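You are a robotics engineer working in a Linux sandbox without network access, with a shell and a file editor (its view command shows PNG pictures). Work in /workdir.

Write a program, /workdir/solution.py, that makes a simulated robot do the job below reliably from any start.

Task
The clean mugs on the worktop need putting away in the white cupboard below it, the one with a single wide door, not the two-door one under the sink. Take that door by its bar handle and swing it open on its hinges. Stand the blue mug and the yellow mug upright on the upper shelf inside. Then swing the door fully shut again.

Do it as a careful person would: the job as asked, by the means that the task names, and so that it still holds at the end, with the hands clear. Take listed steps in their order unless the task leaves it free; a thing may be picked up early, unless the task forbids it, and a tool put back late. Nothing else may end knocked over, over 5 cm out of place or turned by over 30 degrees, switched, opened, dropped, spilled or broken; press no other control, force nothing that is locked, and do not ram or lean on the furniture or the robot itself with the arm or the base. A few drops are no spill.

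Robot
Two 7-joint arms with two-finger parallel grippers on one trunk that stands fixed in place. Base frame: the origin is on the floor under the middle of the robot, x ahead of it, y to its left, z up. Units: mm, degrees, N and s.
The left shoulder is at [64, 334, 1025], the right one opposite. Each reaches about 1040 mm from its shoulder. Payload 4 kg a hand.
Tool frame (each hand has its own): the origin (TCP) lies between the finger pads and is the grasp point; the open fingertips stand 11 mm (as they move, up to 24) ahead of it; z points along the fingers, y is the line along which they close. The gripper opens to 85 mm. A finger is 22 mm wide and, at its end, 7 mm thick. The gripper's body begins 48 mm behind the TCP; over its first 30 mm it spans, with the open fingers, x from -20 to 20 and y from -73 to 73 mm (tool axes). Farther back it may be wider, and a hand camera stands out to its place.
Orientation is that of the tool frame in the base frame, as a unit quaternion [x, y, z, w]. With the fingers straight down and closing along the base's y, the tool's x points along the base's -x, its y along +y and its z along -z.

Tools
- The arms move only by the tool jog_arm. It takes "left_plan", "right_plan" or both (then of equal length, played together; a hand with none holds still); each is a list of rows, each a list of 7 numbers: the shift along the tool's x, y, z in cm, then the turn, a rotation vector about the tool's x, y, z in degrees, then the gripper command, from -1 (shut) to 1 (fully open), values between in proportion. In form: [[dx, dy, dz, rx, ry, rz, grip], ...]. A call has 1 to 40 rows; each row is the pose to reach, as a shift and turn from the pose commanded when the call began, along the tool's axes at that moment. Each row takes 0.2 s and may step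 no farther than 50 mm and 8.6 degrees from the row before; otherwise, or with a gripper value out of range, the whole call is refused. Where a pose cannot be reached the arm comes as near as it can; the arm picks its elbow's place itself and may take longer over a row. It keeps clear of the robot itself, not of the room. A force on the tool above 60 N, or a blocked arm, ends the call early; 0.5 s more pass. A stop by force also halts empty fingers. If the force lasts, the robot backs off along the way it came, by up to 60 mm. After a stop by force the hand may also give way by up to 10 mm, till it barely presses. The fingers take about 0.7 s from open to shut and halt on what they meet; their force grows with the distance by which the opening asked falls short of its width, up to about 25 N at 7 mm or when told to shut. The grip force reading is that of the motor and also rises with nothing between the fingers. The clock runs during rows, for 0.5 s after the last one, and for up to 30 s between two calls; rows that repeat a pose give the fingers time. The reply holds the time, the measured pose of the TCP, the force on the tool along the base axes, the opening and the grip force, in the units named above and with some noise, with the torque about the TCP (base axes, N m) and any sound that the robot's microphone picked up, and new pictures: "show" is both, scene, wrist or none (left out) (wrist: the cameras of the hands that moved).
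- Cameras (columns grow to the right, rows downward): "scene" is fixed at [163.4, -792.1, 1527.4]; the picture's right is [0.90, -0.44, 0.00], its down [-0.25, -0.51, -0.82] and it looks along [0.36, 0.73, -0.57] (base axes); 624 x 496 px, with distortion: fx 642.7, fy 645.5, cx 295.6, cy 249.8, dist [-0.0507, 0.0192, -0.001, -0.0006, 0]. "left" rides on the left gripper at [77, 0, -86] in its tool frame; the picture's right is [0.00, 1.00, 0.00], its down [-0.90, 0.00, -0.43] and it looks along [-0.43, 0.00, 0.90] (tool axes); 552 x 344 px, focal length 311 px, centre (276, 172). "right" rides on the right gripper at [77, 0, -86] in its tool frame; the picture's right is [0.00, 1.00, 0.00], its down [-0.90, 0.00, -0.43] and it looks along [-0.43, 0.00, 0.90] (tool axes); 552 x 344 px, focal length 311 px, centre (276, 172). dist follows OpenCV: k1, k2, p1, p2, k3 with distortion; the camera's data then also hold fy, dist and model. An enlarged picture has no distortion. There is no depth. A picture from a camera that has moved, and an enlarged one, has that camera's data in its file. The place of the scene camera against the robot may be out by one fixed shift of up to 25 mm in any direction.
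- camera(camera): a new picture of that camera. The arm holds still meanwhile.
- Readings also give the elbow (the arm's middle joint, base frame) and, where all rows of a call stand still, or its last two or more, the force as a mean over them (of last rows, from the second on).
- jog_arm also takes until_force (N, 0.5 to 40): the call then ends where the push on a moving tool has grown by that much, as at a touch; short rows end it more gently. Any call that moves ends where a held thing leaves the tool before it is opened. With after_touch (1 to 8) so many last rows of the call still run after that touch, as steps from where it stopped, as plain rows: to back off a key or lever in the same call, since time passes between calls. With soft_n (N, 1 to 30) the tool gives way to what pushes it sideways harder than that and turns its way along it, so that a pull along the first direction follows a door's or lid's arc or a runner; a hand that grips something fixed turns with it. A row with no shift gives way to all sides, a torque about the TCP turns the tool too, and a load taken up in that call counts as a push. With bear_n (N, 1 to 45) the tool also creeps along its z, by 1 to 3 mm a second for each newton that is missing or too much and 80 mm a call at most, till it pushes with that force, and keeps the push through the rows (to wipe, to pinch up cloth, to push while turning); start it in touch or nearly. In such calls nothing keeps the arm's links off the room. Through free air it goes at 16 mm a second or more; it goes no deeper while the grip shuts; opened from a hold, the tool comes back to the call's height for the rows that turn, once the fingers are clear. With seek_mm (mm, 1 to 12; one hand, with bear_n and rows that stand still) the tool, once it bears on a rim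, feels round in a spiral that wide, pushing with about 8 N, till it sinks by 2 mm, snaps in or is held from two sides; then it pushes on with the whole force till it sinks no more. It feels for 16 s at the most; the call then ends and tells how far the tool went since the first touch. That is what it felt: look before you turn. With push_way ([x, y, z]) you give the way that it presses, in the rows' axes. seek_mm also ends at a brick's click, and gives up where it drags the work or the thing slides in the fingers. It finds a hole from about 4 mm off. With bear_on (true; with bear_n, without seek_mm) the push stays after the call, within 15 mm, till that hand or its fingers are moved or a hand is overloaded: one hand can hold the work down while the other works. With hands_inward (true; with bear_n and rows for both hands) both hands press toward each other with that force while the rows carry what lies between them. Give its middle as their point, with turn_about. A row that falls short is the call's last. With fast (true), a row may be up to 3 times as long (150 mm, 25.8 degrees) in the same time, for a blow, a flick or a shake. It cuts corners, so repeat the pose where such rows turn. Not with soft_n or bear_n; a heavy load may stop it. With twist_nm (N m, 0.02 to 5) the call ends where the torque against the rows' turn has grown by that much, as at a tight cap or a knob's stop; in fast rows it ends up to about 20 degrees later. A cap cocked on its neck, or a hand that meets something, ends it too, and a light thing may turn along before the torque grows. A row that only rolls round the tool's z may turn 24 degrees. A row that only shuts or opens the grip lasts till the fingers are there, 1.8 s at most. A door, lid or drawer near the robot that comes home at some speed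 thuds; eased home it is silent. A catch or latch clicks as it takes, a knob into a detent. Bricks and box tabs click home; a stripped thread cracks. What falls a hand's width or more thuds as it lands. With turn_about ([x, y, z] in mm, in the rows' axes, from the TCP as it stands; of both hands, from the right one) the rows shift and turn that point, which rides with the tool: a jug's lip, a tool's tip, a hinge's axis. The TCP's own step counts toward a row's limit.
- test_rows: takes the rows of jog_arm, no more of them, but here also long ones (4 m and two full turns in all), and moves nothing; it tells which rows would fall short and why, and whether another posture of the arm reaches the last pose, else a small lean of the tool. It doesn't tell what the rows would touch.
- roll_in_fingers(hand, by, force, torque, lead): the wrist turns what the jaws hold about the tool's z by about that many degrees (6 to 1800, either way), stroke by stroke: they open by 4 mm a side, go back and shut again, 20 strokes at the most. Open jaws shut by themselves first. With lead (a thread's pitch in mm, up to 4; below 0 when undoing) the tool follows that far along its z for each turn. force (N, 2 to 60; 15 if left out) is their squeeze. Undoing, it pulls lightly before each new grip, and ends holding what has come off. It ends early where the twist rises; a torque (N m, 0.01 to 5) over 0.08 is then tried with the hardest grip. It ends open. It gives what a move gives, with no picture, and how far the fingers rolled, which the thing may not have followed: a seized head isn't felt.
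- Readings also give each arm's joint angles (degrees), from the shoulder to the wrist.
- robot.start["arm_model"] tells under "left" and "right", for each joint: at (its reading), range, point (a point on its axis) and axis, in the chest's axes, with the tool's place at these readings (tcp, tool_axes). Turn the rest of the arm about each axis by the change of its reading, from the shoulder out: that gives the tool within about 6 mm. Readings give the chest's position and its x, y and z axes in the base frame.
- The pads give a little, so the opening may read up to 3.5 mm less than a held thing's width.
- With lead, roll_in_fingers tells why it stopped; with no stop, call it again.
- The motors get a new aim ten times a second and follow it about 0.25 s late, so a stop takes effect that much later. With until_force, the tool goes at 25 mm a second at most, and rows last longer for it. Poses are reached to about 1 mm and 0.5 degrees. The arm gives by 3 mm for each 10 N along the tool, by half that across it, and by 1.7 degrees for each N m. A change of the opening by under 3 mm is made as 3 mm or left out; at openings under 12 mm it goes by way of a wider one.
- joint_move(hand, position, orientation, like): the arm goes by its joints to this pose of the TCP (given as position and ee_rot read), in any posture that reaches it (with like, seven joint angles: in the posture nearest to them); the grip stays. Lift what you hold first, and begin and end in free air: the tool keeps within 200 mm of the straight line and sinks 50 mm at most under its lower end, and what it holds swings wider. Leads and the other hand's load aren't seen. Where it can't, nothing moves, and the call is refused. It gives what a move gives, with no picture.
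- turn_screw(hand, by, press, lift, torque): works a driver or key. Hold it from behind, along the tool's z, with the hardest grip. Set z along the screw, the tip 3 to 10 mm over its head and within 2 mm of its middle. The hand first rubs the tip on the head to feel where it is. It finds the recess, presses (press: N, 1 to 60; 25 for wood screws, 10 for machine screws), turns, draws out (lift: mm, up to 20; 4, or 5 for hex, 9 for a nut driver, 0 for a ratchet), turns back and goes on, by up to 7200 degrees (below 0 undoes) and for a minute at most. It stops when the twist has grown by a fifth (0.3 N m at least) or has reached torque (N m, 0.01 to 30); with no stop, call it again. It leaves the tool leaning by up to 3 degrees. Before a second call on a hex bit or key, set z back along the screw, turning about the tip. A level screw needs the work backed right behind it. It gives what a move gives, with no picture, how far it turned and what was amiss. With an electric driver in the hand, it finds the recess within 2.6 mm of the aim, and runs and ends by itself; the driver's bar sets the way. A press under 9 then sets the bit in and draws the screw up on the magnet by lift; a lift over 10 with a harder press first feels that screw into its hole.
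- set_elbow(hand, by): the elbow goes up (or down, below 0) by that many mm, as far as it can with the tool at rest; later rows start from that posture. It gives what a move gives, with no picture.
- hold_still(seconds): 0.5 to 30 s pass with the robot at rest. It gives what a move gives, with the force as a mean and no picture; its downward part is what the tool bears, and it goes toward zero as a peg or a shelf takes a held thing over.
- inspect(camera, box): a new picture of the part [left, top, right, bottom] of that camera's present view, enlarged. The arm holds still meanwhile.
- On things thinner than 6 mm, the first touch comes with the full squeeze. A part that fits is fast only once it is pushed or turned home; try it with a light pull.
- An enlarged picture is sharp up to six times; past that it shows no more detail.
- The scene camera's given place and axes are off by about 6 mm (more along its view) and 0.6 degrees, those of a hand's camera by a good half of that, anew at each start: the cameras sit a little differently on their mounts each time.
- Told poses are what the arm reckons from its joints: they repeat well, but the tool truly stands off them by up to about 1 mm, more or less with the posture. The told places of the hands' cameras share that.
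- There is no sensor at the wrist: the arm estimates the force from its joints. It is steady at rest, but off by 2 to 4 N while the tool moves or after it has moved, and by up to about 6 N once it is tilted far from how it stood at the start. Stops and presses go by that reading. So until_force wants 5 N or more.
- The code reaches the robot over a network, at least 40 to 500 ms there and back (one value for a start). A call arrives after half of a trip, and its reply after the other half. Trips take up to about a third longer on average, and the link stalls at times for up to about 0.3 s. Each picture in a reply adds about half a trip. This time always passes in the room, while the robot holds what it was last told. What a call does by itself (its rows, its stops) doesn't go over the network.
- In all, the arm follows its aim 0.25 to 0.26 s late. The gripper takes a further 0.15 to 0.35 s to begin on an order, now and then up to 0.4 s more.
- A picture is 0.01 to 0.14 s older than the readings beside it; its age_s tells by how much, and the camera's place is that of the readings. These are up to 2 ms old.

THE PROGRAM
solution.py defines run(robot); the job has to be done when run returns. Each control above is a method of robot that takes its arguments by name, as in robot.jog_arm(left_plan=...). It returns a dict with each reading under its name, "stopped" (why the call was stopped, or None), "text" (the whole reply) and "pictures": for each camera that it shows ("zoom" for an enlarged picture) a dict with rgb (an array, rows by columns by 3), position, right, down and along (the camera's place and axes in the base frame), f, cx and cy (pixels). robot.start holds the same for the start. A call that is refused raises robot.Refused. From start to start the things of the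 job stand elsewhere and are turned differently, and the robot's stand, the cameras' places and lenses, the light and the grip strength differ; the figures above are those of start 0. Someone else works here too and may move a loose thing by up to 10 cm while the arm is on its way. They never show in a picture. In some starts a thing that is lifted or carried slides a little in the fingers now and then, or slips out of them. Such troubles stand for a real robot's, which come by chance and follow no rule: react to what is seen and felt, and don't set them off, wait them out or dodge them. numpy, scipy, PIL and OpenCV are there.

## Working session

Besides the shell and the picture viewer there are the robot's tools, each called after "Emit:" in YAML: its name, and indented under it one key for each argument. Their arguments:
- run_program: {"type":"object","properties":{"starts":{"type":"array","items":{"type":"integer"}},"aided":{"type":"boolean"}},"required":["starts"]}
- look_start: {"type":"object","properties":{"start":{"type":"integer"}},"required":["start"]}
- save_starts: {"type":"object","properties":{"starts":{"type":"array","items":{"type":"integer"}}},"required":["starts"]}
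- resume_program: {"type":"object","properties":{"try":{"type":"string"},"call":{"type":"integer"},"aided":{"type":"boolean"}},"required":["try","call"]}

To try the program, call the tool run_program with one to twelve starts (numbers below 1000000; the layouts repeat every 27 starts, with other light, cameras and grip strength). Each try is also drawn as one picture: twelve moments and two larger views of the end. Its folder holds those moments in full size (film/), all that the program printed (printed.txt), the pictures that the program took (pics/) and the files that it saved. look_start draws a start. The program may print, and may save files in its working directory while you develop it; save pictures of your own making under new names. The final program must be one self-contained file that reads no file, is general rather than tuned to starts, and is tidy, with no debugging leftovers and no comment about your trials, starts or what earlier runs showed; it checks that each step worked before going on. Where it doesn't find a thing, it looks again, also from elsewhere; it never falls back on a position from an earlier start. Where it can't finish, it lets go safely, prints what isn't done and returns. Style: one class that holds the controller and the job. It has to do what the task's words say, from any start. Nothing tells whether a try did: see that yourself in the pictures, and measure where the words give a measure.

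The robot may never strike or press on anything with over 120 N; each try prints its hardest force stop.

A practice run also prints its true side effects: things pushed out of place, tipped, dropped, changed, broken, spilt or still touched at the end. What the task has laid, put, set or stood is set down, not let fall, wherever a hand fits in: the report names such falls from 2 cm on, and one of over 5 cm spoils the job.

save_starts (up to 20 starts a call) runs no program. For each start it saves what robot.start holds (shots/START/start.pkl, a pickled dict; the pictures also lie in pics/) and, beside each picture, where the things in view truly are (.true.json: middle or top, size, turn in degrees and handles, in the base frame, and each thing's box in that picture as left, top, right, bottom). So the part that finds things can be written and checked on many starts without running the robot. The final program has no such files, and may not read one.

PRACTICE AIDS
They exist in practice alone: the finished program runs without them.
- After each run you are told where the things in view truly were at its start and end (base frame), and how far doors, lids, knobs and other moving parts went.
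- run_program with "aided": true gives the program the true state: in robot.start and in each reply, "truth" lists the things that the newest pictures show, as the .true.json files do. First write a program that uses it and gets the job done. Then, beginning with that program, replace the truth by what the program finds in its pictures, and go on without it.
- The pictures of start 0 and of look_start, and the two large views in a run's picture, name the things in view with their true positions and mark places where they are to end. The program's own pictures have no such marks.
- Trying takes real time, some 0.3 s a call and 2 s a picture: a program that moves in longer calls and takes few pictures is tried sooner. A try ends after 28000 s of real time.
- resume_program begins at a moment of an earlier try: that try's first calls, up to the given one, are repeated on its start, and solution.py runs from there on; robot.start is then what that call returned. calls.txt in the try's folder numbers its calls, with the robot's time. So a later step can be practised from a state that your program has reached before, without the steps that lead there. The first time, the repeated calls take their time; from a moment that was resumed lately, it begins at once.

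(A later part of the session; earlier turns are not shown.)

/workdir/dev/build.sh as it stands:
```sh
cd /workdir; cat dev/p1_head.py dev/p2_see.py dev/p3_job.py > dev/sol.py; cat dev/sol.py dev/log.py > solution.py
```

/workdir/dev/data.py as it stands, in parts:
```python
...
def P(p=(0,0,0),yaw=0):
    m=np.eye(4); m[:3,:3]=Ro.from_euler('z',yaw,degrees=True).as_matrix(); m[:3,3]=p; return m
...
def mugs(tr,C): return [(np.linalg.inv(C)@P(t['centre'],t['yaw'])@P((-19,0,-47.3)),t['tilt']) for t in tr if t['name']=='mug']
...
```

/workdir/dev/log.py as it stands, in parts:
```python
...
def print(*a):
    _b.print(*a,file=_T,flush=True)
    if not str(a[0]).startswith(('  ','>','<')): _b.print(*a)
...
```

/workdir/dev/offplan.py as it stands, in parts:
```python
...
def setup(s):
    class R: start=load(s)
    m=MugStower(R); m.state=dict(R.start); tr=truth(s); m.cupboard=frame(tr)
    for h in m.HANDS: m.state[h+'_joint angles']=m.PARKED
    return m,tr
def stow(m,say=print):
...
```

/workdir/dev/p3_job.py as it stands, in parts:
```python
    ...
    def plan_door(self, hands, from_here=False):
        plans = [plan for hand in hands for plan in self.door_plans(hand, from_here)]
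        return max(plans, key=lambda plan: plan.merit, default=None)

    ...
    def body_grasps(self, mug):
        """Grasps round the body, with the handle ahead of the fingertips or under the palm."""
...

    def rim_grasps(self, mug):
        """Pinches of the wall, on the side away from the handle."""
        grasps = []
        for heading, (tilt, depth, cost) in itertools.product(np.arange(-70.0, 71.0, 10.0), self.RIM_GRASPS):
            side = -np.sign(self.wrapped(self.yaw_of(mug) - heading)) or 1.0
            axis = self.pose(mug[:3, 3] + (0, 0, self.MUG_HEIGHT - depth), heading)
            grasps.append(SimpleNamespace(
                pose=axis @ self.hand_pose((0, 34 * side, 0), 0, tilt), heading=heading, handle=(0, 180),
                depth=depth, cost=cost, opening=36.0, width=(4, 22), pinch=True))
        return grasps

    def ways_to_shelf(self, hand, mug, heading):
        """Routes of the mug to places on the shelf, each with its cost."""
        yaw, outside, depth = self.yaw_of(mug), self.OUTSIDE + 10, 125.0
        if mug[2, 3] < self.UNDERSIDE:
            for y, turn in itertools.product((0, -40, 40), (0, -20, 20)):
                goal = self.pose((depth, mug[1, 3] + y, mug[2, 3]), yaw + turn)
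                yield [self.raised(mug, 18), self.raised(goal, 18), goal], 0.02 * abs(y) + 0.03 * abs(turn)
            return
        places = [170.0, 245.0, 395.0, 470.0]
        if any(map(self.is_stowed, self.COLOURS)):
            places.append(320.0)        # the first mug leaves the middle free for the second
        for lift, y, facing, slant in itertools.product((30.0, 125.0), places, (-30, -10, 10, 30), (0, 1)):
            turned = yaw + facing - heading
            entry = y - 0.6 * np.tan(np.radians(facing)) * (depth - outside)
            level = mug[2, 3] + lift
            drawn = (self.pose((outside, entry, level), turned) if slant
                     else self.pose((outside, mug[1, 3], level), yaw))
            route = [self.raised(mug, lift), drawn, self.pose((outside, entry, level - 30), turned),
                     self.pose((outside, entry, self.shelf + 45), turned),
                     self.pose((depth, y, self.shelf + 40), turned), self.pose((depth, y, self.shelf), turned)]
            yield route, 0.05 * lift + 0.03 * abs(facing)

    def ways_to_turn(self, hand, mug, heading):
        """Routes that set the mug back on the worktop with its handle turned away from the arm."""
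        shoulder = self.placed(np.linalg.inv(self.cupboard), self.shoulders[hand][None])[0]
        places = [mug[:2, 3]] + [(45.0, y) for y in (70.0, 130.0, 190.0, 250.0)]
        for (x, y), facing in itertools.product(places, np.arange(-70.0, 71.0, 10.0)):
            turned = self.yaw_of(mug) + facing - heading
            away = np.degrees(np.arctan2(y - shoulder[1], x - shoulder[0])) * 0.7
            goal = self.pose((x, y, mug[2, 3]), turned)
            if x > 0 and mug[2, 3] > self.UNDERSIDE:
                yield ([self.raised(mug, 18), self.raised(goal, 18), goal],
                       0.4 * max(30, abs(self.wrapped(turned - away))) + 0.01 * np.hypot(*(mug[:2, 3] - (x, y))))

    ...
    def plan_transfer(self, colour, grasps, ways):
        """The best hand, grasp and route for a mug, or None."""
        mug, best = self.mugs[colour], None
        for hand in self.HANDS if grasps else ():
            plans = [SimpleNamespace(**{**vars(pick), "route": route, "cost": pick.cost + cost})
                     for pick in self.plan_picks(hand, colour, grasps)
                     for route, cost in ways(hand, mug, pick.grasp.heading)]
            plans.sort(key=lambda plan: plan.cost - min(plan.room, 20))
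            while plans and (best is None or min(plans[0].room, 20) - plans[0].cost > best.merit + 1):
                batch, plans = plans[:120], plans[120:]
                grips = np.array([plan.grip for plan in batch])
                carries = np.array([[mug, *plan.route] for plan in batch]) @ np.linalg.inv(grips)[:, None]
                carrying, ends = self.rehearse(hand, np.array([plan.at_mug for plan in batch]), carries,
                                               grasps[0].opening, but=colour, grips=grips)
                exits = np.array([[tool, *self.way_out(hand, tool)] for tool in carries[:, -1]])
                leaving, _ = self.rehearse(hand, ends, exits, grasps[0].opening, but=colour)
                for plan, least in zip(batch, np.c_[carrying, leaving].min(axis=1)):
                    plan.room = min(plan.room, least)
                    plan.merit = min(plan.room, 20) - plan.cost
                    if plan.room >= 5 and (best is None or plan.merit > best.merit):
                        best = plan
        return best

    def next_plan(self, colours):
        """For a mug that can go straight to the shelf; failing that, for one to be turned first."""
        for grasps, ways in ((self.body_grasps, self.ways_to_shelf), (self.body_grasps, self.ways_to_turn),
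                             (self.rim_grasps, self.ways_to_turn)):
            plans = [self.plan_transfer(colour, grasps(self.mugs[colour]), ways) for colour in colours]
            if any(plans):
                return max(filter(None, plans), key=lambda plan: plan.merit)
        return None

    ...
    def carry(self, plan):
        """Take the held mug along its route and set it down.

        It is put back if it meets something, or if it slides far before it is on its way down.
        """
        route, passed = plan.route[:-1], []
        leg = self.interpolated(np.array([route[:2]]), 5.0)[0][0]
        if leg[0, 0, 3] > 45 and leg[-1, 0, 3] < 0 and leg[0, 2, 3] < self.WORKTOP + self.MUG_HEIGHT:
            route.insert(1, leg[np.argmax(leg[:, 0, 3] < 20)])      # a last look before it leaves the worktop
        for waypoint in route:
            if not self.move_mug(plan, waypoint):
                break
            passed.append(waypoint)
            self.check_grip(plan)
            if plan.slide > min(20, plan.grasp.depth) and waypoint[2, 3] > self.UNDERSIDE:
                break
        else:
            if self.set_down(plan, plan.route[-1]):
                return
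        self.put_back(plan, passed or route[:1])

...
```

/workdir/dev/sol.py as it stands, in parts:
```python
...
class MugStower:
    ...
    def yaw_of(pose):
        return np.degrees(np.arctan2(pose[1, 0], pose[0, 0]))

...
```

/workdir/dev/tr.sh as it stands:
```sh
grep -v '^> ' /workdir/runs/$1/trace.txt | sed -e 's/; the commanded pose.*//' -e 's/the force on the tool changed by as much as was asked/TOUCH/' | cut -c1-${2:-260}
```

```bash
cd /workdir; sh dev/tr.sh 010_start16 | cut -c1-220 | sed -n 1,200p
```

```text
< see_cupboard [ 757.  -361.9    0. ] yaw 0.0 194.84392
   1 joi l t 9.7 p [294.1, 391.2, 1247.2] F [0.3, 0.6, -0.6] w 85.2 q [-16, -12, -1, 80, 0, 105, 0] 
   2 joi r t 18.1 p [293.8, -390.8, 1246.9] F [-1.4, 2.2, 0.1] w 85.2 q [-14, -12, 1, 80, 0, 105, 0] 
< plan_door hand=left shut_skew=0 open_skew=-15 tilt=80 bearing=(0, 40) posture=[  43.5   11.2   14.4  108.2 -102.3  -24.2   85.2] angle=74.0 merit=82.5 cpu 5.6
   3 joi l t 31.0 p [631.9, 142.9, 1129.6] F [2.0, 1.3, -0.6] w 85.2 q [41, 11, 11, 108, -101, -25, 84] 
   4 jog l t 33.5 p [631.9, 142.7, 845.1] F [0.2, -1.3, -2.6] w 85.2 q [27, 48, -6, 124, -36, -55, 10] 
   6 jog l t 35.0 p [632.5, 253.4, 845.8] F [0.9, 0.1, -2.8] w 85.2 q [11, 46, -4, 132, -15, -59, 4] 
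< measure_shut_door [14.2  6.3  0. ] yaw 0.1 lean 0.0 
< plan_door hand=left shut_skew=0 open_skew=-15 tilt=80 bearing=None posture=[ 10.6  46.5  -4.  131.8 -15.  -58.9   3.6] angle=81.0 merit=87.6 cpu 1.0
   8 jog l t 38.2 p [663.1, 203.6, 834.2] F [-0.7, 1.2, -2.6] w 45.2 q [17, 49, -4, 124, -23, -54, 6] 
   9 jog l t 42.0 p [732.5, 205.0, 795.5] F [0.1, 1.1, -3.1] w 45.2 q [15, 57, -3, 110, -21, -49, 9] 
   10 jog l t 43.6 p [732.7, 202.7, 795.7] F [1.2, -0.6, -3.6] w 11.5 q [15, 57, -3, 110, -22, -48, 9] 
< grip_bar True  
   11 jog l t 45.8 p [704.6, 200.3, 795.5] F [6.6, -3.8, -2.7] w 11.5 q [18, 56, -3, 114, -27, -53, 8] 
   12 jog l t 48.0 p [589.0, 173.8, 794.4] F [3.1, -1.6, -0.9] w 11.2 q [29, 45, -4, 121, -55, -37, 19] 
   13 jog l t 50.2 p [483.8, 125.0, 793.1] F [5.3, -3.5, -0.4] w 11.5 q [33, 37, -7, 118, -111, -25, 61] 
   14 jog l t 52.4 p [389.3, 55.8, 792.9] F [0.6, 0.8, -0.9] w 12.5 q [31, 38, -23, 114, -135, -36, 67] 
   15 jog l t 54.6 p [311.7, -32.3, 793.0] F [0.2, 2.1, -1.6] w 12.0 q [48, 41, -22, 106, -142, -44, 48] 
   16 jog l t 56.8 p [253.4, -135.1, 792.8] F [-2.0, 1.6, 1.8] w 12.0 q [61, 48, -21, 88, -150, -56, 35] 
   17 jog l t 59.0 p [218.5, -247.3, 792.9] F [-3.6, 3.0, 3.6] w 12.0 q [71, 61, -19, 58, -155, -73, 28] 
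   18 jog l t 60.4 p [211.0, -295.4, 792.8] F [-4.4, 0.7, 2.3] w 12.0 q [74, 69, -22, 39, -153, -84, 25] 
   19 jog l t 62.4 p [211.3, -295.3, 792.7] F [-1.3, 0.5, -0.5] w 44.8 q [74, 69, -22, 39, -153, -84, 25] 
   20 jog l t 64.0 p [206.3, -308.4, 870.0] F [1.2, 0.5, -0.4] w 44.8 q [75, 68, -24, 28, -153, -96, 29] 
   21 jog l t 64.8 p [204.9, -308.5, 874.1] F [-0.3, -0.9, 0.1] w 44.8 q [75, 68, -24, 26, -153, -97, 30] 
< see_door_angle 80.05 53.418865 
< check_door True  door 80.05
   23 jog l t 68.2 p [180.5, -172.3, 1129.8] F [1.2, -2.4, 0.1] w 44.8 q [71, 39, -26, 38, -158, -114, 29] 
   24 joi l t 82.9 p [294.1, 391.4, 1247.0] F [0.2, -1.4, 0.0] w 44.8 q [-13, -12, 1, 80, 0, 105, 0] 
   25 joi r t 91.3 p [618.2, -25.6, 1130.3] F [-1.8, 3.2, -0.4] w 85.2 q [48, 20, 1, 101, -94, -42, 71] 
   26 jog r t 93.9 p [618.3, -27.1, 759.3] F [-1.3, 2.0, -0.8] w 85.2 q [48, 65, 1, 110, -49, -61, 4] 
   28 jog r t 96.9 p [618.6, -25.1, 1130.5] F [-2.4, 2.9, -2.1] w 85.2 q [50, 20, 4, 101, -96, -41, 72] 
< see_shelf 518.75 97.81016 
   29 joi r t 103.8 p [658.6, -185.5, 1229.9] F [-2.5, 2.6, -0.3] w 85.2 q [24, 10, 3, 82, 23, 42, -32] 
   30 jog r t 104.7 p [658.5, -185.8, 1190.4] F [-1.0, 1.4, -0.5] w 85.2 q [21, 11, 0, 88, 28, 37, -38] 
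   32 jog r t 105.8 p [659.2, -185.4, 1228.4] F [-1.8, 2.1, -1.8] w 85.2 q [20, 10, -2, 82, 25, 43, -33] 
< see_mug [ 29.3 223.  910. ] yaw -150.0 lean 0.0 [0.80 44]
< see_mug [ 85.2  22.3 910. ] yaw 14.0 lean 0.0 [0.79 27]
   33 joi r t 110.2 p [293.7, -391.5, 1246.9] F [-0.6, 2.4, -0.1] w 85.2 q [-14, -12, 1, 80, 0, 105, 0] 
< next_plan hand=right colour=yellow bearing=(0, 40) posture=[-2.7 20.3 -2.7 95.2  3.5  4.6 -2.5] room=19.9 cost=1.8 merit=18.1 heading=0.0 opening=85.0 gcost=0.0 goal=[125. 245. 519.] lift=940.0 cpu 3.9
   34 joi r t 119.9 p [757.0, -333.5, 1129.6] F [-2.5, 2.1, 0.6] w 85.2 q [-3, 20, -3, 95, 6, 5, -4] 
   35 jog r t 121.5 p [756.8, -333.2, 1037.8] F [-1.5, 2.7, 0.2] w 85.2 q [0, 27, 0, 104, 5, -11, -5] 
< see_mug None [0.87 0] 
< see_mug [ 86.7  19.5 910. ] yaw 14.0 lean 0.0 [0.87 31]
< still_suits True  
   37 jog r t 125.1 p [802.1, -336.1, 1001.5] F [-2.6, 3.1, -0.2] w 85.2 q [0, 35, 1, 98, 5, -13, -4] 
< see_mouth [ 88.4  19.9 910. ] yaw 14.0 lean 0.0 37.001526
   39 jog r t 128.3 p [855.9, -334.6, 971.5] F [-3.6, 3.1, 0.8] w 85.2 q [0, 43, 1, 87, 5, -10, -4] 
< see_mouth [ 90.4  19.4 910. ] yaw 14.0 lean 0.0 22.247456
< close_in True  
   41 jog r t 130.4 p [855.5, -334.7, 971.1] F [-0.7, 3.8, -0.4] w 78.5 q [-1, 43, 0, 87, 5, -10, -4] 
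< pick_up True  
   42 jog r t 131.4 p [855.4, -334.9, 1000.5] F [-2.2, 2.7, -4.7] w 78.5 q [-1, 41, -1, 85, 5, -6, -4] 
< see_slide -0.5 [ 0.7  0.5  0.  32.6] 
   44 jog r t 133.2 p [786.1, -334.3, 1001.6] F [-1.0, 2.3, -3.4] w 78.5 q [0, 34, 1, 101, 4, -15, -4] 
< see_slide 0.25 [ 1.  -0.2  0.6 33.7] 
   46 jog r t 135.9 p [626.5, -333.8, 1000.4] F [-1.5, 3.2, -3.5] w 78.5 q [-1, 19, 1, 130, 4, -28, -3] 
< see_slide -0.0 [ 1.2  0.   0.6 33.9] 
   48 jog r t 139.5 p [627.3, -82.5, 971.0] F [-2.2, 1.3, -3.1] w 78.5 q [55, 34, 16, 110, -83, -37, 42] 
< see_slide -0.0 [ 0.9  0.   0.  32.1] 
   50 jog r t 143.4 p [627.2, -82.2, 624.7] F [-2.1, 3.2, -3.0] w 78.5 q [50, 81, 9, 98, -57, -52, -4] 
< see_slide 0.75 [ 0.9 -0.8  0.  30. ] 
   52 jog r t 146.9 p [891.2, -111.1, 619.3] F [-2.3, 3.8, -3.4] w 78.5 q [31, 92, 17, 48, -79, -25, 39] 
< see_slide 0.5 [ 1.  -0.5  0.  27.2] 
   54 jog r t 150.3 p [892.3, -109.8, 580.6] F [-1.6, 3.2, 0.7] w 78.5 q [30, 98, 16, 41, -80, -26, 41] stopped in row 11 (right hand): TOUCH
< see_slide 0.5 [ 0.8 -0.5  0.6 26.9] 
< set_down True  
   56 jog r t 152.1 p [891.4, -109.3, 580.6] F [-1.2, 2.1, 0.6] w 85.2 q [30, 98, 16, 41, -80, -25, 42] 
   57 jog r t 154.8 p [798.2, -93.0, 634.6] F [-0.9, 3.4, -1.5] w 85.2 q [40, 84, 16, 72, -60, -33, 13] 
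< see_mug [126.  244.9 518.8] yaw 6.0 lean 0.0 [0.83 33]
   59 jog r t 160.6 p [617.9, -90.8, 1129.2] F [-1.9, 2.8, -1.1] w 85.2 q [56, 18, 16, 100, -111, -43, 81] 
REFUSED 60 joint_move it found no way there; nothing moved
   61 joi r t 165.1 p [613.7, -66.6, 1326.2] F [-1.8, 1.0, 0.0] w 85.2 q [25, 3, 13, 90, -56, 32, 42] 
   62 joi r t 169.7 p [293.6, -391.5, 1246.8] F [0.3, 1.2, -1.7] w 85.2 q [-14, -12, 1, 80, 0, 105, 0] 
< next_plan hand=right colour=blue bearing=(0, 40) posture=[ 11.7  21.9  11.   84.3 -45.2  35.4  55.5] room=21.5 cost=11.3 merit=8.7 heading=30.0 opening=85.0 gcost=8.0 goal=[125. 395. 519.] lift=940.0 cpu 2.3
   63 joi r t 176.3 p [722.8, -175.6, 1129.6] F [-2.0, 1.3, -0.8] w 85.2 q [10, 22, 8, 84, -43, 35, 54] 
   64 jog r t 177.7 p [723.6, -176.7, 1066.0] F [-1.5, 2.1, -0.7] w 85.2 q [4, 25, 0, 92, -52, 25, 67] 
< see_mug [ 30.4 223.9 910. ] yaw -150.0 lean 0.0 [0.80 43]
< still_suits True  
   66 jog r t 181.1 p [758.1, -154.5, 1021.5] F [-1.5, 0.2, -0.3] w 85.2 q [6, 32, -1, 88, -56, 22, 70] 
< see_mouth [ 31.6 224.9 910. ] yaw -150.0 lean 0.0 45.037407
   68 jog r t 184.3 p [798.7, -132.1, 982.8] F [-1.8, 0.1, -0.2] w 85.2 q [8, 40, -1, 81, -56, 19, 69] 
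< see_mouth [ 32.5 224.9 910. ] yaw -150.0 lean 0.0 22.463757
< close_in True  
   70 jog r t 186.3 p [798.4, -132.2, 983.1] F [-1.9, 0.0, 0.0] w 77.2 q [8, 40, -1, 81, -56, 19, 69] 
< pick_up True  
   71 jog r t 187.3 p [798.2, -132.9, 1012.4] F [-0.2, 1.8, -5.1] w 77.2 q [10, 38, 3, 79, -53, 23, 64] 
< see_slide -0.0 [ 0.1  0.   0.  34. ] 
   73 jog r t 190.3 p [676.5, -29.6, 1013.1] F [-1.9, 1.9, 0.3] w 15.5 q [56, 31, 37, 99, -49, 8, 30] heard: thud | stopped in row 7 (right hand): the held thing left the tool
< set_down False  
   74 jog r t 192.1 p [676.6, -29.6, 1013.2] F [-2.0, 1.6, 0.5] w 85.2 q [56, 31, 37, 99, -49, 8, 30] 
   75 jog r t 194.0 p [676.3, -29.4, 1130.0] F [-1.4, 1.0, -1.3] w 85.2 q [68, 28, 59, 87, -37, 29, 16] 
   76 joi r t 198.0 p [658.7, -185.9, 1230.2] F [-1.8, 1.8, -1.0] w 85.2 q [21, 10, 0, 81, 24, 43, -33] 
   77 jog r t 199.0 p [658.4, -185.0, 1189.7] F [-2.0, 2.4, -0.4] w 85.2 q [22, 11, 1, 88, 27, 36, -36] 
   79 jog r t 200.2 p [659.1, -186.1, 1229.7] F [-1.8, 1.7, -1.4] w 85.2 q [21, 10, 0, 82, 25, 43, -33] 
< see_mug None [0.00 0] 
   80 joi r t 203.1 p [704.5, -46.1, 1209.5] F [-1.4, -0.1, 0.0] w 85.2 q [31, 36, 0, 36, 18, 77, -30] 
   81 jog r t 204.1 p [738.9, -26.6, 1170.8] F [-1.7, 1.4, -0.9] w 85.2 q [31, 43, 0, 30, 17, 77, -30] 
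   83 jog r t 205.3 p [704.1, -46.2, 1208.5] F [-1.0, 2.3, -0.5] w 85.2 q [31, 36, 0, 36, 18, 78, -30] 
< see_mug None [0.00 0] 
   84 joi r t 207.6 p [738.6, -296.2, 1209.9] F [-1.8, 2.9, 0.3] w 85.2 q [3, 28, -2, 50, 3, 67, -4] 
   85 jog r t 208.4 p [737.9, -295.5, 1172.2] F [-0.9, 1.2, 0.2] w 85.2 q [3, 27, -1, 59, 4, 60, -5] 
   87 jog r t 209.4 p [740.1, -296.1, 1207.3] F [-1.8, 2.1, -0.8] w 85.2 q [3, 28, -2, 50, 3, 68, -4] 
< see_mug None [0.00 0] 
   88 joi r t 215.8 p [618.1, -25.9, 1130.7] F [-0.6, 2.0, 0.0] w 85.2 q [48, 19, 1, 102, -94, -41, 70] 
   89 jog r t 218.4 p [617.5, -25.4, 758.9] F [-1.4, 2.5, -0.8] w 85.2 q [48, 65, 1, 109, -50, -61, 4] 
   91 jog r t 221.2 p [621.4, -26.2, 1130.5] F [-0.7, 1.1, -1.1] w 85.2 q [50, 20, 4, 100, -97, -41, 73] 
< see_mug None [0.19 2] 
   92 joi r t 223.4 p [618.7, -96.3, 1130.8] F [-1.6, 3.3, -0.6] w 85.2 q [46, 15, 7, 113, -75, -38, 53] 
   93 jog r t 226.2 p [620.0, -96.5, 699.2] F [-2.0, 2.6, -0.4] w 85.2 q [41, 78, 0, 112, -38, -78, -7] 
   95 jog r t 229.3 p [619.0, -94.7, 1130.7] F [-1.1, 1.9, -0.7] w 85.2 q [46, 15, 6, 113, -75, -38, 54] 
< see_mug None [0.03 5] 
   96 joi r t 238.2 p [618.3, 74.7, 1130.2] F [-0.4, 1.7, -1.2] w 85.2 q [47, 29, -10, 77, 63, 54, -84] 
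   97 jog r t 240.4 p [617.5, 74.0, 820.5] F [-1.7, 2.9, -1.7] w 85.2 q [55, 55, 4, 94, 100, 40, -143] 
   99 jog r t 242.7 p [619.3, 74.0, 1129.2] F [-0.9, 1.5, -2.1] w 85.2 q [48, 30, -8, 76, 62, 54, -83] 
< see_mug None [0.67 1] 
   100 joi r t 248.2 p [293.8, -391.2, 1247.3] F [-0.6, 1.7, 0.1] w 85.2 q [-14, -12, 1, 80, 0, 105, -1] 
   101 joi l t 260.0 p [181.3, -171.6, 1129.5] F [0.4, -2.1, 1.3] w 44.8 q [70, 40, -30, 39, -156, -114, 28] 
   102 jog l t 262.2 p [205.8, -309.4, 872.9] F [0.3, -0.3, 1.0] w 44.8 q [75, 69, -27, 25, -150, -98, 29] 
< see_door_angle 80.02499999999999 43.419647 
< check_door True  door 80.02
   104 jog l t 263.2 p [204.2, -309.4, 874.2] F [0.9, -0.8, -0.8] w 44.8 q [75, 68, -28, 27, -150, -97, 28] 
   105 jog l t 267.0 p [211.3, -296.6, 794.9] F [0.3, -1.6, 0.1] w 44.8 q [72, 69, -26, 40, -150, -83, 25] 
   106 jog l t 268.6 p [210.3, -296.5, 795.0] F [-1.7, 0.1, 1.0] w 12.5 q [72, 68, -26, 41, -150, -83, 24] 
< grip_bar True  
   107 jog l t 270.8 p [234.9, -182.9, 794.9] F [-5.0, 1.0, 0.1] w 12.5 q [61, 54, -28, 78, -146, -63, 29] 
   108 jog l t 273.0 p [283.6, -74.7, 794.8] F [-5.6, 1.2, -0.4] w 12.5 q [48, 45, -30, 100, -140, -50, 39] 
   109 jog l t 275.2 p [353.6, 21.0, 794.7] F [-3.8, 3.2, -0.1] w 12.5 q [32, 40, -31, 111, -133, -41, 56] 
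   110 jog l t 277.4 p [441.0, 99.1, 794.0] F [-4.2, 2.3, 1.2] w 12.0 q [18, 40, -30, 114, -123, -37, 72] 
   111 jog l t 279.8 p [543.5, 158.3, 792.9] F [-2.9, 3.7, -2.7] w 12.0 q [26, 41, -10, 119, -80, -31, 41] 
   112 jog l t 281.9 p [655.2, 193.7, 789.8] F [-0.7, 1.9, -2.9] w 12.0 q [18, 53, -9, 118, -39, -50, 15] 
   113 jog l t 283.4 p [714.8, 202.3, 788.5] F [-8.8, 3.4, -2.4] w 12.0 q [13, 57, -9, 112, -27, -50, 14] heard: click
   114 jog l t 284.9 p [715.3, 202.4, 788.6] F [-2.1, 0.5, -4.0] w 12.0 q [13, 56, -8, 112, -26, -49, 14] stopped in row 5 (left hand): TOUCH
   115 jog l t 286.5 p [715.4, 202.2, 787.9] F [-1.6, 0.1, -3.8] w 44.8 q [13, 57, -8, 111, -26, -49, 14] 
   116 jog l t 288.1 p [646.9, 200.1, 830.1] F [1.4, 0.0, -4.1] w 44.8 q [15, 49, -10, 124, -29, -54, 12] 
   117 jog l t 289.7 p [646.2, 149.7, 845.1] F [-0.3, 1.1, -5.0] w 84.8 q [22, 49, -11, 122, -36, -56, 15] 
   119 jog l t 291.3 p [645.8, 259.0, 845.5] F [0.8, -1.5, -3.7] w 84.8 q [6, 47, -8, 130, -15, -58, 8] 
< measure_shut_door [-0.2 -0.5  0. ] yaw 0.0 lean 0.0 
< check_door True  door 0.03
   121 jog l t 295.4 p [620.6, 257.8, 1129.6] F [-0.2, 0.4, -3.0] w 84.8 q [28, 4, 15, 117, -90, -10, 83] 
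   122 joi l t 302.0 p [294.1, 391.8, 1247.2] F [1.7, 0.1, -0.7] w 84.8 q [-12, -12, 2, 80, 0, 105, -1] 
Not done: the blue mug is not seen on the upper shelf
```

```bash
cd /workdir; cat runs/010_start16/calls.txt | sed -n 66,78p | cut -c1-300; ls runs/010_start16; cat runs/010_start16/printed.txt | tail -5; cat dev/held.py
```

```text
66 181.2 s camera
67 184.3 s jog_arm
68 184.3 s camera
69 186.3 s jog_arm
70 187.3 s jog_arm
71 187.4 s camera
72 190.3 s jog_arm
73 192.1 s jog_arm
74 194.0 s jog_arm
75 198.0 s joint_move
76 199.0 s jog_arm
77 199.1 s camera
78 200.2 s jog_arm
calls.txt
film
film.png
log.pkl
pics
printed.txt
solution.py
trace.txt
REFUSED 60 joint_move it found no way there; nothing moved
Not done: the blue mug is not seen on the upper shelf
"true pose of the held mug in the tool, for each picture taken with the fingers closed on it"
from data import *
from sol import MugStower as M
def held(run):
    L=pickle.load(open(f'/workdir/runs/{run}/log.pkl','rb')); C=frame(L[0][2]['truth'])
    for n,h,p,s,tr in shots(run):
        T=np.eye(4); T[:3,:3]=Ro.from_quat(s[h+'_ee_rot']).as_matrix(); T[:3,3]=s[h+'_position']
        ms=[t for t in tr or [] if t['name']=='mug']
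        if not ms: continue
        t=min(ms,key=lambda t:np.linalg.norm(np.subtract(t['centre'],T[:3,3])))
        if np.linalg.norm(np.subtract(t['centre'],T[:3,3]))>110 or s[h+'_grip_width']>84.5: continue
        hd=np.degrees(np.arctan2(T[1,2],T[0,2])); d=P((0,0,0),-hd)[:3,:3]@(np.array(t['centre'])-T[:3,3])
        yield n,p,s[h+'_grip_width'],d,M.wrapped(t['yaw']-hd),t['tilt'],-np.degrees(np.arcsin(T[2,2]))
if __name__=='__main__':
    ims=[]
    for run in sys.argv[1:]:
        for n,p,w,d,y,tilt,ht in held(run):
            print(run,n,'w',w,'centre-tcp',d,'yaw %.0f'%y,'tilt',tilt,'hand tilt %.0f'%ht)
            im=cv2.resize(p['rgb'],None,fx=.7,fy=.7,interpolation=cv2.INTER_AREA); cv2.putText(im,str(n),(5,18),0,.6,(255,0,0),2); ims.append(im)
    sheet(ims[:16],4)
```

View /workdir/runs/010_start16/film.png

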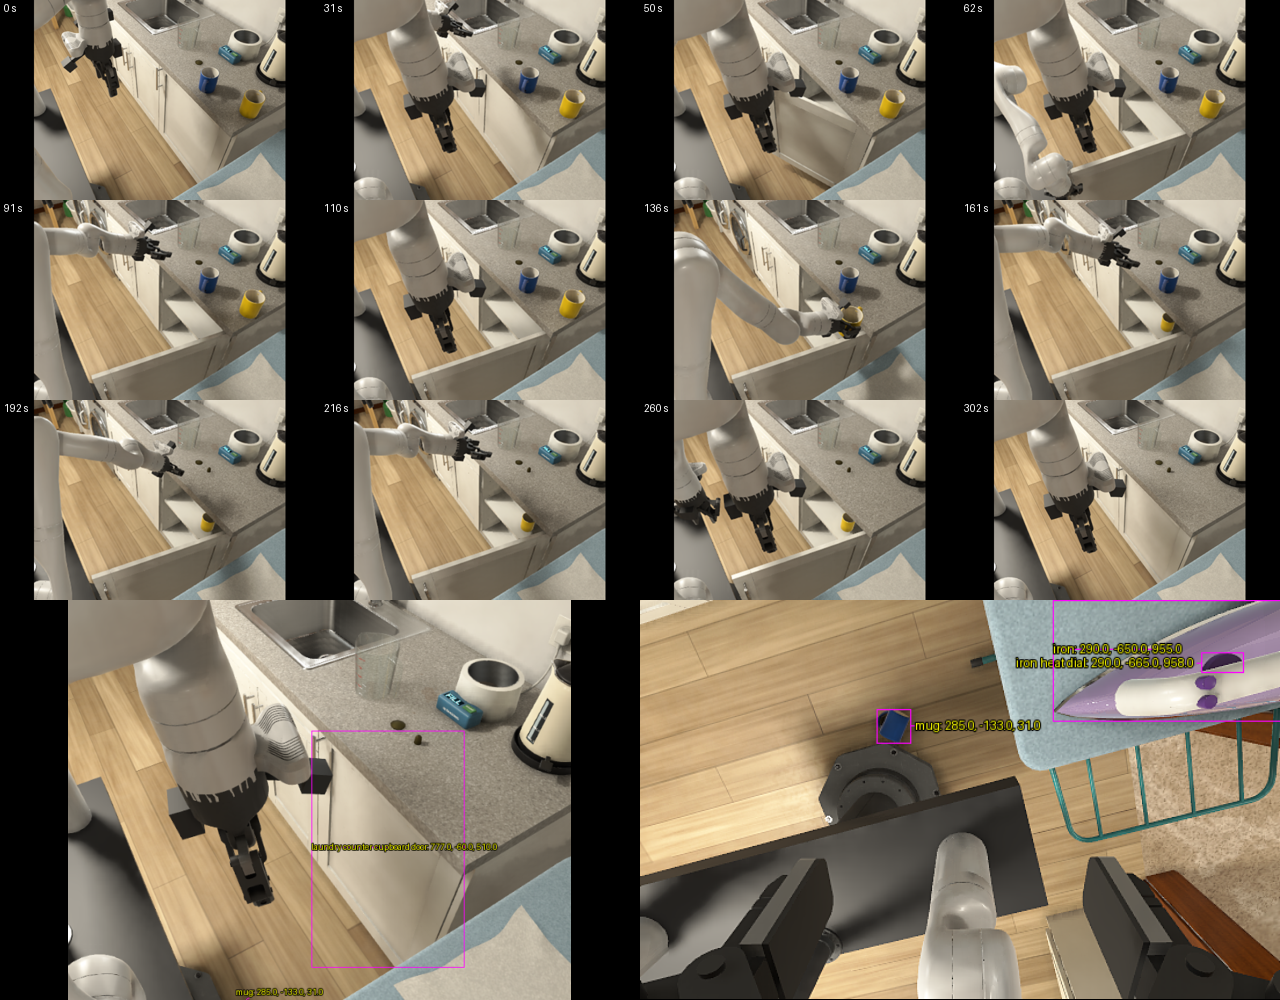

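```bash
cd /workdir/dev; cat offplan.py; cat data.py | head -60; ls ../shots | tr '\n' ' '
```

```text
import sys,time; sys.path.insert(0,'/workdir/dev')
from data import *
from sol import MugStower
np.set_printoptions(precision=0,suppress=True,linewidth=200)
def setup(s):
    class R: start=load(s)
    m=MugStower(R); m.state=dict(R.start); tr=truth(s); m.cupboard=frame(tr)
    for h in m.HANDS: m.state[h+'_joint angles']=m.PARKED
    return m,tr
def stow(m,say=print):
    for i in range(5):
        w=[c for c in m.COLOURS if not m.is_stowed(c)]
        if not w: return i
        t=time.time(); p=m.next_plan(w)
        if p is None: say('   FAIL'); return None
        g=m.mugs[p.colour]
        say('    ',p.colour,g[:2,3],'yaw %.0f'%m.yaw_of(g),p.hand,'open',p.grasp.opening,'head',p.grasp.heading,'gcost %.0f'%p.grasp.cost,'room %.0f'%p.room,'lift',p.route[0][2,3].round(),'to',p.route[-1][:3,3],'%.0f'%m.yaw_of(p.route[-1]),'%.1fs'%(time.time()-t))
        m.mugs[p.colour]=p.route[-1]
if __name__=='__main__':
  for s in map(int,sys.argv[1:]):
    m,tr=setup(s)
    t=time.time(); p=m.plan_door(m.HANDS); m.door_angle=p.angle; m.shelf=520.
    print(s,m.cupboard[:2,3],'door',p.hand,'%.0f/%.0f'%(p.angle,m.widest_door_angle(p.hand)),p.shut_skew,p.open_skew,p.tilt,p.bearing,'merit %.0f'%p.merit,'%.1fs'%(time.time()-t))
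    for c,(q,_) in zip(m.COLOURS,mugs(tr,m.cupboard)): q[2,3]=910; m.mugs[c]=q
    stow(m)
import pickle,glob,os,re,sys,numpy as np,cv2
sys.path.insert(0,'/workdir/dev')
from geo import load,truth
from scipy.spatial.transform import Rotation as Ro
np.set_printoptions(precision=1,suppress=True,linewidth=200)
def P(p=(0,0,0),yaw=0):
    m=np.eye(4); m[:3,:3]=Ro.from_euler('z',yaw,degrees=True).as_matrix(); m[:3,3]=p; return m
def frame(tr):
    t=[t for t in tr if t['name']=='laundry counter cupboard door'][0]; d=np.array(t['handles'][0])-t['pivot']
    return P((*t['pivot'][:2],0),round((np.degrees(np.arctan2(d[1],d[0]))-93.88)/15)*15)
def mugs(tr,C): return [(np.linalg.inv(C)@P(t['centre'],t['yaw'])@P((-19,0,-47.3)),t['tilt']) for t in tr if t['name']=='mug']
def shots(run):
    "yields (call no, hand, picture, state, truth)"
    L=pickle.load(open(f'/workdir/runs/{run}/log.pkl','rb')); st=L[0][2]
    for n,(name,kw,r) in enumerate(L):
        if 'left_position' in r: st=r
        if name=='camera': yield n,kw['camera'],r['pictures'][kw['camera']],st,r.get('truth')
def start(run): return pickle.load(open(f'/workdir/runs/{run}/log.pkl','rb'))[0][2]
RUNS=['007_start1']+[f'008_start{s}' for s in (0,2,3,4,5,8,13,15)]
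def sheet(ims,n,out='/workdir/dev/m.png'):
    H=max(i.shape[0] for i in ims);W=max(i.shape[1] for i in ims)
    L=[np.pad(i,((0,H-i.shape[0]),(0,W-i.shape[1]),(0,0))) for i in ims]
    while len(L)%n:L.append(np.zeros_like(L[0]))
    cv2.imwrite(out,np.vstack([np.hstack(L[i:i+n]) for i in range(0,len(L),n)])[:,:,::-1])
0 1 10 11 12 13 14 15 16 17 2 3 4 5 6 7 8 9 
```

```bash
cd /workdir/dev; cp p3_job.py p3_job_v10.py; python - <<'E'
s=open('p3_job.py').read()
def rep(a,b):
    global s
    assert s.count(a)==1,(a,s.count(a))
    s=s.replace(a,b)
rep('''    def ways_to_shelf(self, hand, mug, heading):
        """Routes of the mug to places on the shelf, each with its cost."""''','''    def ways_to_shelf(self, hand, mug, grasp):
        """Routes of the mug to places on the shelf, each with its cost.

        Unless it has to pass over the other mug, it is lifted no more than the fingers reach down it.
        """''')
rep('''        for lift, y, facing, slant in itertools.product((30.0, 125.0), places, (-30, -10, 10, 30), (0, 1)):
            turned = yaw + facing - heading
''','''        lifts = (min(30.0, grasp.depth), 125.0)
        for lift, y, facing, slant in itertools.product(lifts, places, (-30, -10, 10, 30), (0, 1)):
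            turned = yaw + facing - grasp.heading
''')
rep("    def ways_to_turn(self, hand, mug, heading):","    def ways_to_turn(self, hand, mug, grasp):")
rep("            turned = self.yaw_of(mug) + facing - heading","            turned = self.yaw_of(mug) + facing - grasp.heading")
rep("ways(hand, mug, pick.grasp.heading)]","ways(hand, mug, pick.grasp)]")
rep('''        if leg[0, 0, 3] > 45 and leg[-1, 0, 3] < 0 and leg[0, 2, 3] < self.WORKTOP + self.MUG_HEIGHT:
            route.insert(1, leg[np.argmax(leg[:, 0, 3] < 20)])      # a last look before it leaves the worktop
''','''        inside = leg[:, 0, 3] > self.MUG_RADIUS - self.OVERHANG
        if inside[0] and not inside[-1] and leg[0, 2, 3] < self.WORKTOP + self.MUG_HEIGHT:
            route.insert(1, leg[np.argmin(inside)])     # a last look before it leaves the worktop
''')
rep("plan.slide > min(20, plan.grasp.depth) and","plan.slide > max(10, 0.6 * plan.grasp.depth) and")
open('p3_job.py','w').write(s)
E
sh build.sh; cd /workdir/dev; (python offplan.py 0 1 2 3 4 5 6 7 8 > /tmp/o1.txt & python offplan.py 9 10 11 12 13 14 15 16 17 > /tmp/o2.txt; wait); cat /tmp/o1.txt /tmp/o2.txt
```

```text
0 [ 768. -358.] door left 79/79 0 -15 80 (0, 40) merit 86 6.2s
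     blue [ 11. 292.] yaw -61 left open 85.0 head -30.0 gcost 0 room 40 lift 940.0 to [125. 395. 520.] -41 6.1s
     yellow [17. 43.] yaw 101 right open 85.0 head -65.0 gcost 11 room 21 lift 932.0 to [125. 170. 520.] 156 5.5s
1 [867.  78.] door right 82/82 0 0 70 (0, -40) merit 93 6.5s
     blue [104. 227.] yaw 157 left open 85.0 head -20.0 gcost 8 room 21 lift 932.0 to [125. 170. 520.] 167 3.5s
     yellow [188.  23.] yaw 176 left open 85.0 head -20.0 gcost 20 room 20 lift 923.0 to [125. 395. 520.] -154 1.7s
2 [ 718. -308.] door left 64/64 15 0 80 (0, -40) merit 74 5.4s
     blue [ 42. 190.] yaw -161 left open 85.0 head 15.0 gcost 8 room 21 lift 932.0 to [125. 395. 520.] 174 7.5s
     yellow [179. 180.] yaw -99 left open 85.0 head -50.0 gcost 4 room 25 lift 940.0 to [125. 170. 520.] -79 2.2s
3 [867.   7.] door right 82/82 0 0 70 (-30, -40) merit 95 5.9s
     blue [169. 222.] yaw -72 left open 85.0 head -40.0 gcost 0 room 37 lift 940.0 to [125. 170. 520.] -42 3.7s
     yellow [179.  23.] yaw 162 left open 85.0 head -30.0 gcost 19 room 33 lift 923.0 to [125. 395. 520.] -158 2.1s
4 [867. -64.] door right 82/82 0 0 80 (-30, -40) merit 93 7.0s
     yellow [34. 62.] yaw -11 left open 85.0 head -20.0 gcost 0 room 39 lift 940.0 to [125. 170. 520.] -1 5.1s
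     blue [143. 226.] yaw -158 right open 85.0 head 10.0 gcost 10 room 21 lift 932.0 to [125. 395. 520.] -178 3.6s
5 [ 768. -408.] door left 76/79 0 -15 80 (0, -40) merit 83 6.2s
     yellow [51. 37.] yaw -4 right open 85.0 head 30.0 gcost 0 room 20 lift 940.0 to [125. 170. 520.] -44 4.1s
     blue [ 40. 185.] yaw -85 left open 85.0 head -55.0 gcost 0 room 40 lift 940.0 to [125. 395. 520.] -40 1.4s
6 [ 768. -408.] door left 76/79 0 -15 80 (0, -40) merit 83 5.9s
     yellow [79. 36.] yaw 2 right open 85.0 head 0.0 gcost 0 room 33 lift 940.0 to [125. 170. 520.] -8 3.7s
     blue [ 22. 313.] yaw -177 left open 85.0 head 0.0 gcost 8 room 21 lift 932.0 to [125. 470. 520.] -167 1.7s
7 [867.  78.] door right 82/82 0 0 70 (0, -40) merit 92 6.7s
     blue [ 1. 12.] yaw 2 left open 85.0 head -10.0 gcost 0 room 29 lift 940.0 to [125. 170. 520.] 2 4.3s
     yellow [184.  28.] yaw 172 left open 85.0 head -20.0 gcost 19 room 33 lift 923.0 to [125. 320. 520.] -158 4.3s
8 [ 768. -458.] door left 69/79 15 -15 80 (30, -40) merit 78 6.5s
     blue [ 13. 276.] yaw -50 left open 85.0 head -20.0 gcost 0 room 31 lift 940.0 to [125. 395. 520.] -60 4.0s
     yellow [114.  92.] yaw -142 right open 85.0 head 35.0 gcost 8 room 21 lift 932.0 to [125. 245. 520.] 173 2.2s
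9 [ 768. -358.] door left 79/79 0 -15 80 (0, 40) merit 87 6.0s
     blue [ 28. 283.] yaw 116 right open 85.0 head 75.0 gcost 2 room 26 lift 940.0 to [125. 170. 520.] 31 4.4s
     yellow [175.  60.] yaw -140 right open 85.0 head 35.0 gcost 8 room 21 lift 932.0 to [125. 395. 520.] -165 1.6s
10 [ 768. -308.] door left 79/79 0 0 80 (0, 40) merit 86 5.6s
     yellow [121.  73.] yaw 140 right open 85.0 head -40.0 gcost 8 room 14 lift 932.0 to [125. 245. 520.] -170 2.6s
     blue [ 82. 204.] yaw 90 right open 85.0 head 60.0 gcost 0 room 35 lift 928.0 to [ 82. 204. 910.] -10 9.6s
     blue [ 82. 204.] yaw -10 left open 85.0 head 0.0 gcost 0 room 34 lift 940.0 to [125. 395. 520.] -0 2.1s
11 [867. -64.] door right 82/82 0 0 80 (-30, -40) merit 93 6.2s
     blue [ 80. 173.] yaw -25 left open 85.0 head 0.0 gcost 0 room 27 lift 940.0 to [125. 170. 520.] -35 3.6s
     yellow [47. 33.] yaw -164 right open 85.0 head 10.0 gcost 9 room 21 lift 932.0 to [125. 395. 520.] 176 1.9s
12 [ 768. -358.] door left 79/79 0 -15 80 (0, 40) merit 87 5.8s
     blue [ 93. 179.] yaw 104 right open 85.0 head 55.0 gcost 4 room 22 lift 940.0 to [125. 170. 520.] 39 4.5s
     yellow [175.  60.] yaw -140 right open 85.0 head 35.0 gcost 8 room 21 lift 932.0 to [125. 395. 520.] -165 2.0s
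13 [867.  78.] door right 82/82 0 0 70 (0, -40) merit 93 6.7s
     blue [27. 17.] yaw -180 left open 85.0 head -15.0 gcost 11 room 21 lift 932.0 to [125. 170. 520.] -175 6.1s
     yellow [151.   8.] yaw 94 left open 85.0 head -75.0 gcost 10 room 21 lift 932.0 to [125. 320. 520.] 179 2.0s
14 [ 718. -358.] door left 64/64 0 0 80 (0, 40) merit 75 4.6s
     yellow [ 28. 208.] yaw 126 right open 85.0 head 75.0 gcost 5 room 32 lift 940.0 to [125. 395. 520.] 61 3.5s
     blue [153. 225.] yaw 28 right open 85.0 head 0.0 gcost 0 room 34 lift 940.0 to [125. 170. 520.] -2 6.2s
15 [ 867. -134.] door right 82/82 0 0 80 (-30, -40) merit 93 7.1s
     blue [143. 236.] yaw -147 right open 85.0 head 25.0 gcost 9 room 19 lift 932.0 to [125. 170. 520.] 178 9.1s
     yellow [174.  60.] yaw -140 left open 36.0 head -60.0 gcost 6 room 24 lift 928.0 to [ 45. 250. 910.] -70 4.2s
     yellow [ 45. 250.] yaw -70 left open 85.0 head -40.0 gcost 0 room 28 lift 940.0 to [125. 395. 520.] -20 1.3s
16 [ 768. -358.] door left 79/79 0 -15 80 (0, 40) merit 87 5.8s
     yellow [88. 22.] yaw 15 right open 85.0 head 0.0 gcost 0 room 23 lift 940.0 to [125. 170. 520.] 5 5.5s
     blue [ 32. 228.] yaw -150 right open 85.0 head 30.0 gcost 8 room 21 lift 932.0 to [125. 395. 520.] -170 3.4s
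17 [867. -63.] door right 82/82 0 0 80 (-30, -40) merit 93 6.8s
     blue [ 95. 211.] yaw 15 left open 85.0 head 0.0 gcost 0 room 40 lift 940.0 to [125. 170. 520.] 5 4.8s
     yellow [45. 30.] yaw 1 right open 85.0 head 0.0 gcost 0 room 32 lift 940.0 to [125. 395. 520.] -9 3.6s
```

```bash
cd /workdir/dev; python - <<'E'
s=open('p3_job.py').read()
def rep(a,b):
    global s
    assert s.count(a)==1,(a,s.count(a))
    s=s.replace(a,b)
rep('''    def rim_grasps(self, mug):''','''    def deep_grasps(self, mug):
        """The grasps that still hold a mug which slides a little, as they must over the floor."""
        return [grasp for grasp in self.body_grasps(mug) if grasp.depth > 20]

    def rim_grasps(self, mug):''')
rep('''        for grasps, ways in ((self.body_grasps, self.ways_to_shelf), (self.body_grasps, self.ways_to_turn),
                             (self.rim_grasps, self.ways_to_turn)):''','''        for grasps, ways in ((self.deep_grasps, self.ways_to_shelf), (self.body_grasps, self.ways_to_turn),
                             (self.rim_grasps, self.ways_to_turn)):''')
open('p3_job.py','w').write(s)
E
sh build.sh; cd /workdir/dev; (python offplan.py 1 3 > /tmp/o1.txt & python offplan.py 7 > /tmp/o2.txt; wait); cat /tmp/o1.txt /tmp/o2.txt
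cat > offrand.py <<'E'
"random mug poses on the known layouts"
from offplan import *
seed=int(sys.argv[1]); rng=np.random.default_rng(seed)
doors={}
for it in range(int(sys.argv[2])):
    s=int(rng.integers(18)); m,tr=setup(s)
    if s not in doors: doors[s]=m.plan_door(m.HANDS).angle
    m.door_angle=doors[s]; m.shelf=520.
    ms=[q for q,_ in mugs(tr,m.cupboard)]
    while True:
        new=[]
        for i,q in enumerate(ms):
            r=rng.uniform(0,100)*(rng.random()<0.6); a=rng.uniform(0,6.28)
            new.append(P((q[0,3]+r*np.cos(a),q[1,3]+r*np.sin(a),910),rng.uniform(-180,180)))
        if all(0<q[0,3]<215 and 10<q[1,3]<360 for q in new) and np.linalg.norm(new[0][:2,3]-new[1][:2,3])>130: break
    for c,q in zip(m.COLOURS,new): m.mugs[c]=q
    out=[]; n=stow(m,lambda *a: out.append(' '.join(map(str,a))))
    print('layout',s,m.cupboard[:2,3],'moves',n,flush=True)
    if n is None or n>3:
        print('    ',[(q[:2,3],round(m.yaw_of(q))) for q in new]); print('\n'.join(out),flush=True)
E
(timeout 500 python offrand.py 1 25 > /tmp/o1.txt & timeout 500 python offrand.py 2 25 > /tmp/o2.txt; wait); cat /tmp/o1.txt /tmp/o2.txt | grep -v 'moves [23]$'; cat /tmp/o1.txt /tmp/o2.txt | grep -o 'moves.*' | sort | uniq -c
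```

```text
1 [867.  78.] door right 82/82 0 0 70 (0, -40) merit 93 6.2s
     blue [104. 227.] yaw 157 left open 85.0 head -20.0 gcost 8 room 21 lift 932.0 to [125. 170. 520.] 167 1.4s
     yellow [188.  23.] yaw 176 left open 85.0 head -25.0 gcost 22 room 38 lift 928.0 to [ 45. 250. 910.] -129 2.9s
     yellow [ 45. 250.] yaw -129 left open 85.0 head 30.0 gcost 13 room 21 lift 932.0 to [125. 320. 520.] -149 1.6s
3 [867.   7.] door right 82/82 0 0 70 (-30, -40) merit 95 6.3s
     blue [169. 222.] yaw -72 left open 85.0 head -45.0 gcost 0 room 29 lift 940.0 to [125. 170. 520.] -37 4.8s
     yellow [179.  23.] yaw 162 left open 85.0 head -35.0 gcost 20 room 40 lift 928.0 to [ 45. 250. 910.] -143 6.4s
     yellow [ 45. 250.] yaw -143 left open 85.0 head 20.0 gcost 12 room 21 lift 932.0 to [125. 395. 520.] -153 4.9s
7 [867.  78.] door right 82/82 0 0 70 (0, -40) merit 92 6.4s
     blue [ 1. 12.] yaw 2 left open 85.0 head -10.0 gcost 0 room 29 lift 940.0 to [125. 170. 520.] 2 7.4s
     yellow [184.  28.] yaw 172 left open 85.0 head -30.0 gcost 13 room 10 lift 932.0 to [125. 320. 520.] -148 4.0s
layout 13 [867.  78.] moves None
     [(array([19., 79.]), -9), (array([164.,  26.]), 153)]
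   FAIL
     43 moves 2
      6 moves 3
      1 moves None
```

```bash
cd /workdir/dev; diff p3_job_v10.py p3_job.py; wc -l sol.py ../solution.py
```

```text
255a256,259
>     def deep_grasps(self, mug):
>         """The grasps that still hold a mug which slides a little, as they must over the floor."""
>         return [grasp for grasp in self.body_grasps(mug) if grasp.depth > 20]
> 
267,268c271,275
<     def ways_to_shelf(self, hand, mug, heading):
<         """Routes of the mug to places on the shelf, each with its cost."""
---
>     def ways_to_shelf(self, hand, mug, grasp):
>         """Routes of the mug to places on the shelf, each with its cost.
> 
>         Unless it has to pass over the other mug, it is lifted no more than the fingers reach down it.
>         """
278,279c285,287
<         for lift, y, facing, slant in itertools.product((30.0, 125.0), places, (-30, -10, 10, 30), (0, 1)):
<             turned = yaw + facing - heading
---
>         lifts = (min(30.0, grasp.depth), 125.0)
>         for lift, y, facing, slant in itertools.product(lifts, places, (-30, -10, 10, 30), (0, 1)):
>             turned = yaw + facing - grasp.heading
289c297
<     def ways_to_turn(self, hand, mug, heading):
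---
>     def ways_to_turn(self, hand, mug, grasp):
294c302
<             turned = self.yaw_of(mug) + facing - heading
---
>             turned = self.yaw_of(mug) + facing - grasp.heading
326c334
<                      for route, cost in ways(hand, mug, pick.grasp.heading)]
---
>                      for route, cost in ways(hand, mug, pick.grasp)]
345c353
<         for grasps, ways in ((self.body_grasps, self.ways_to_shelf), (self.body_grasps, self.ways_to_turn),
---
>         for grasps, ways in ((self.deep_grasps, self.ways_to_shelf), (self.body_grasps, self.ways_to_turn),
435,436c443,445
<         if leg[0, 0, 3] > 45 and leg[-1, 0, 3] < 0 and leg[0, 2, 3] < self.WORKTOP + self.MUG_HEIGHT:
<             route.insert(1, leg[np.argmax(leg[:, 0, 3] < 20)])      # a last look before it leaves the worktop
---
>         inside = leg[:, 0, 3] > self.MUG_RADIUS - self.OVERHANG
>         if inside[0] and not inside[-1] and leg[0, 2, 3] < self.WORKTOP + self.MUG_HEIGHT:
>             route.insert(1, leg[np.argmin(inside)])     # a last look before it leaves the worktop
442c451
<             if plan.slide > min(20, plan.grasp.depth) and waypoint[2, 3] > self.UNDERSIDE:
---
>             if plan.slide > max(10, 0.6 * plan.grasp.depth) and waypoint[2, 3] > self.UNDERSIDE:
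  1247 sol.py
  1295 ../solution.py
  2542 total
```

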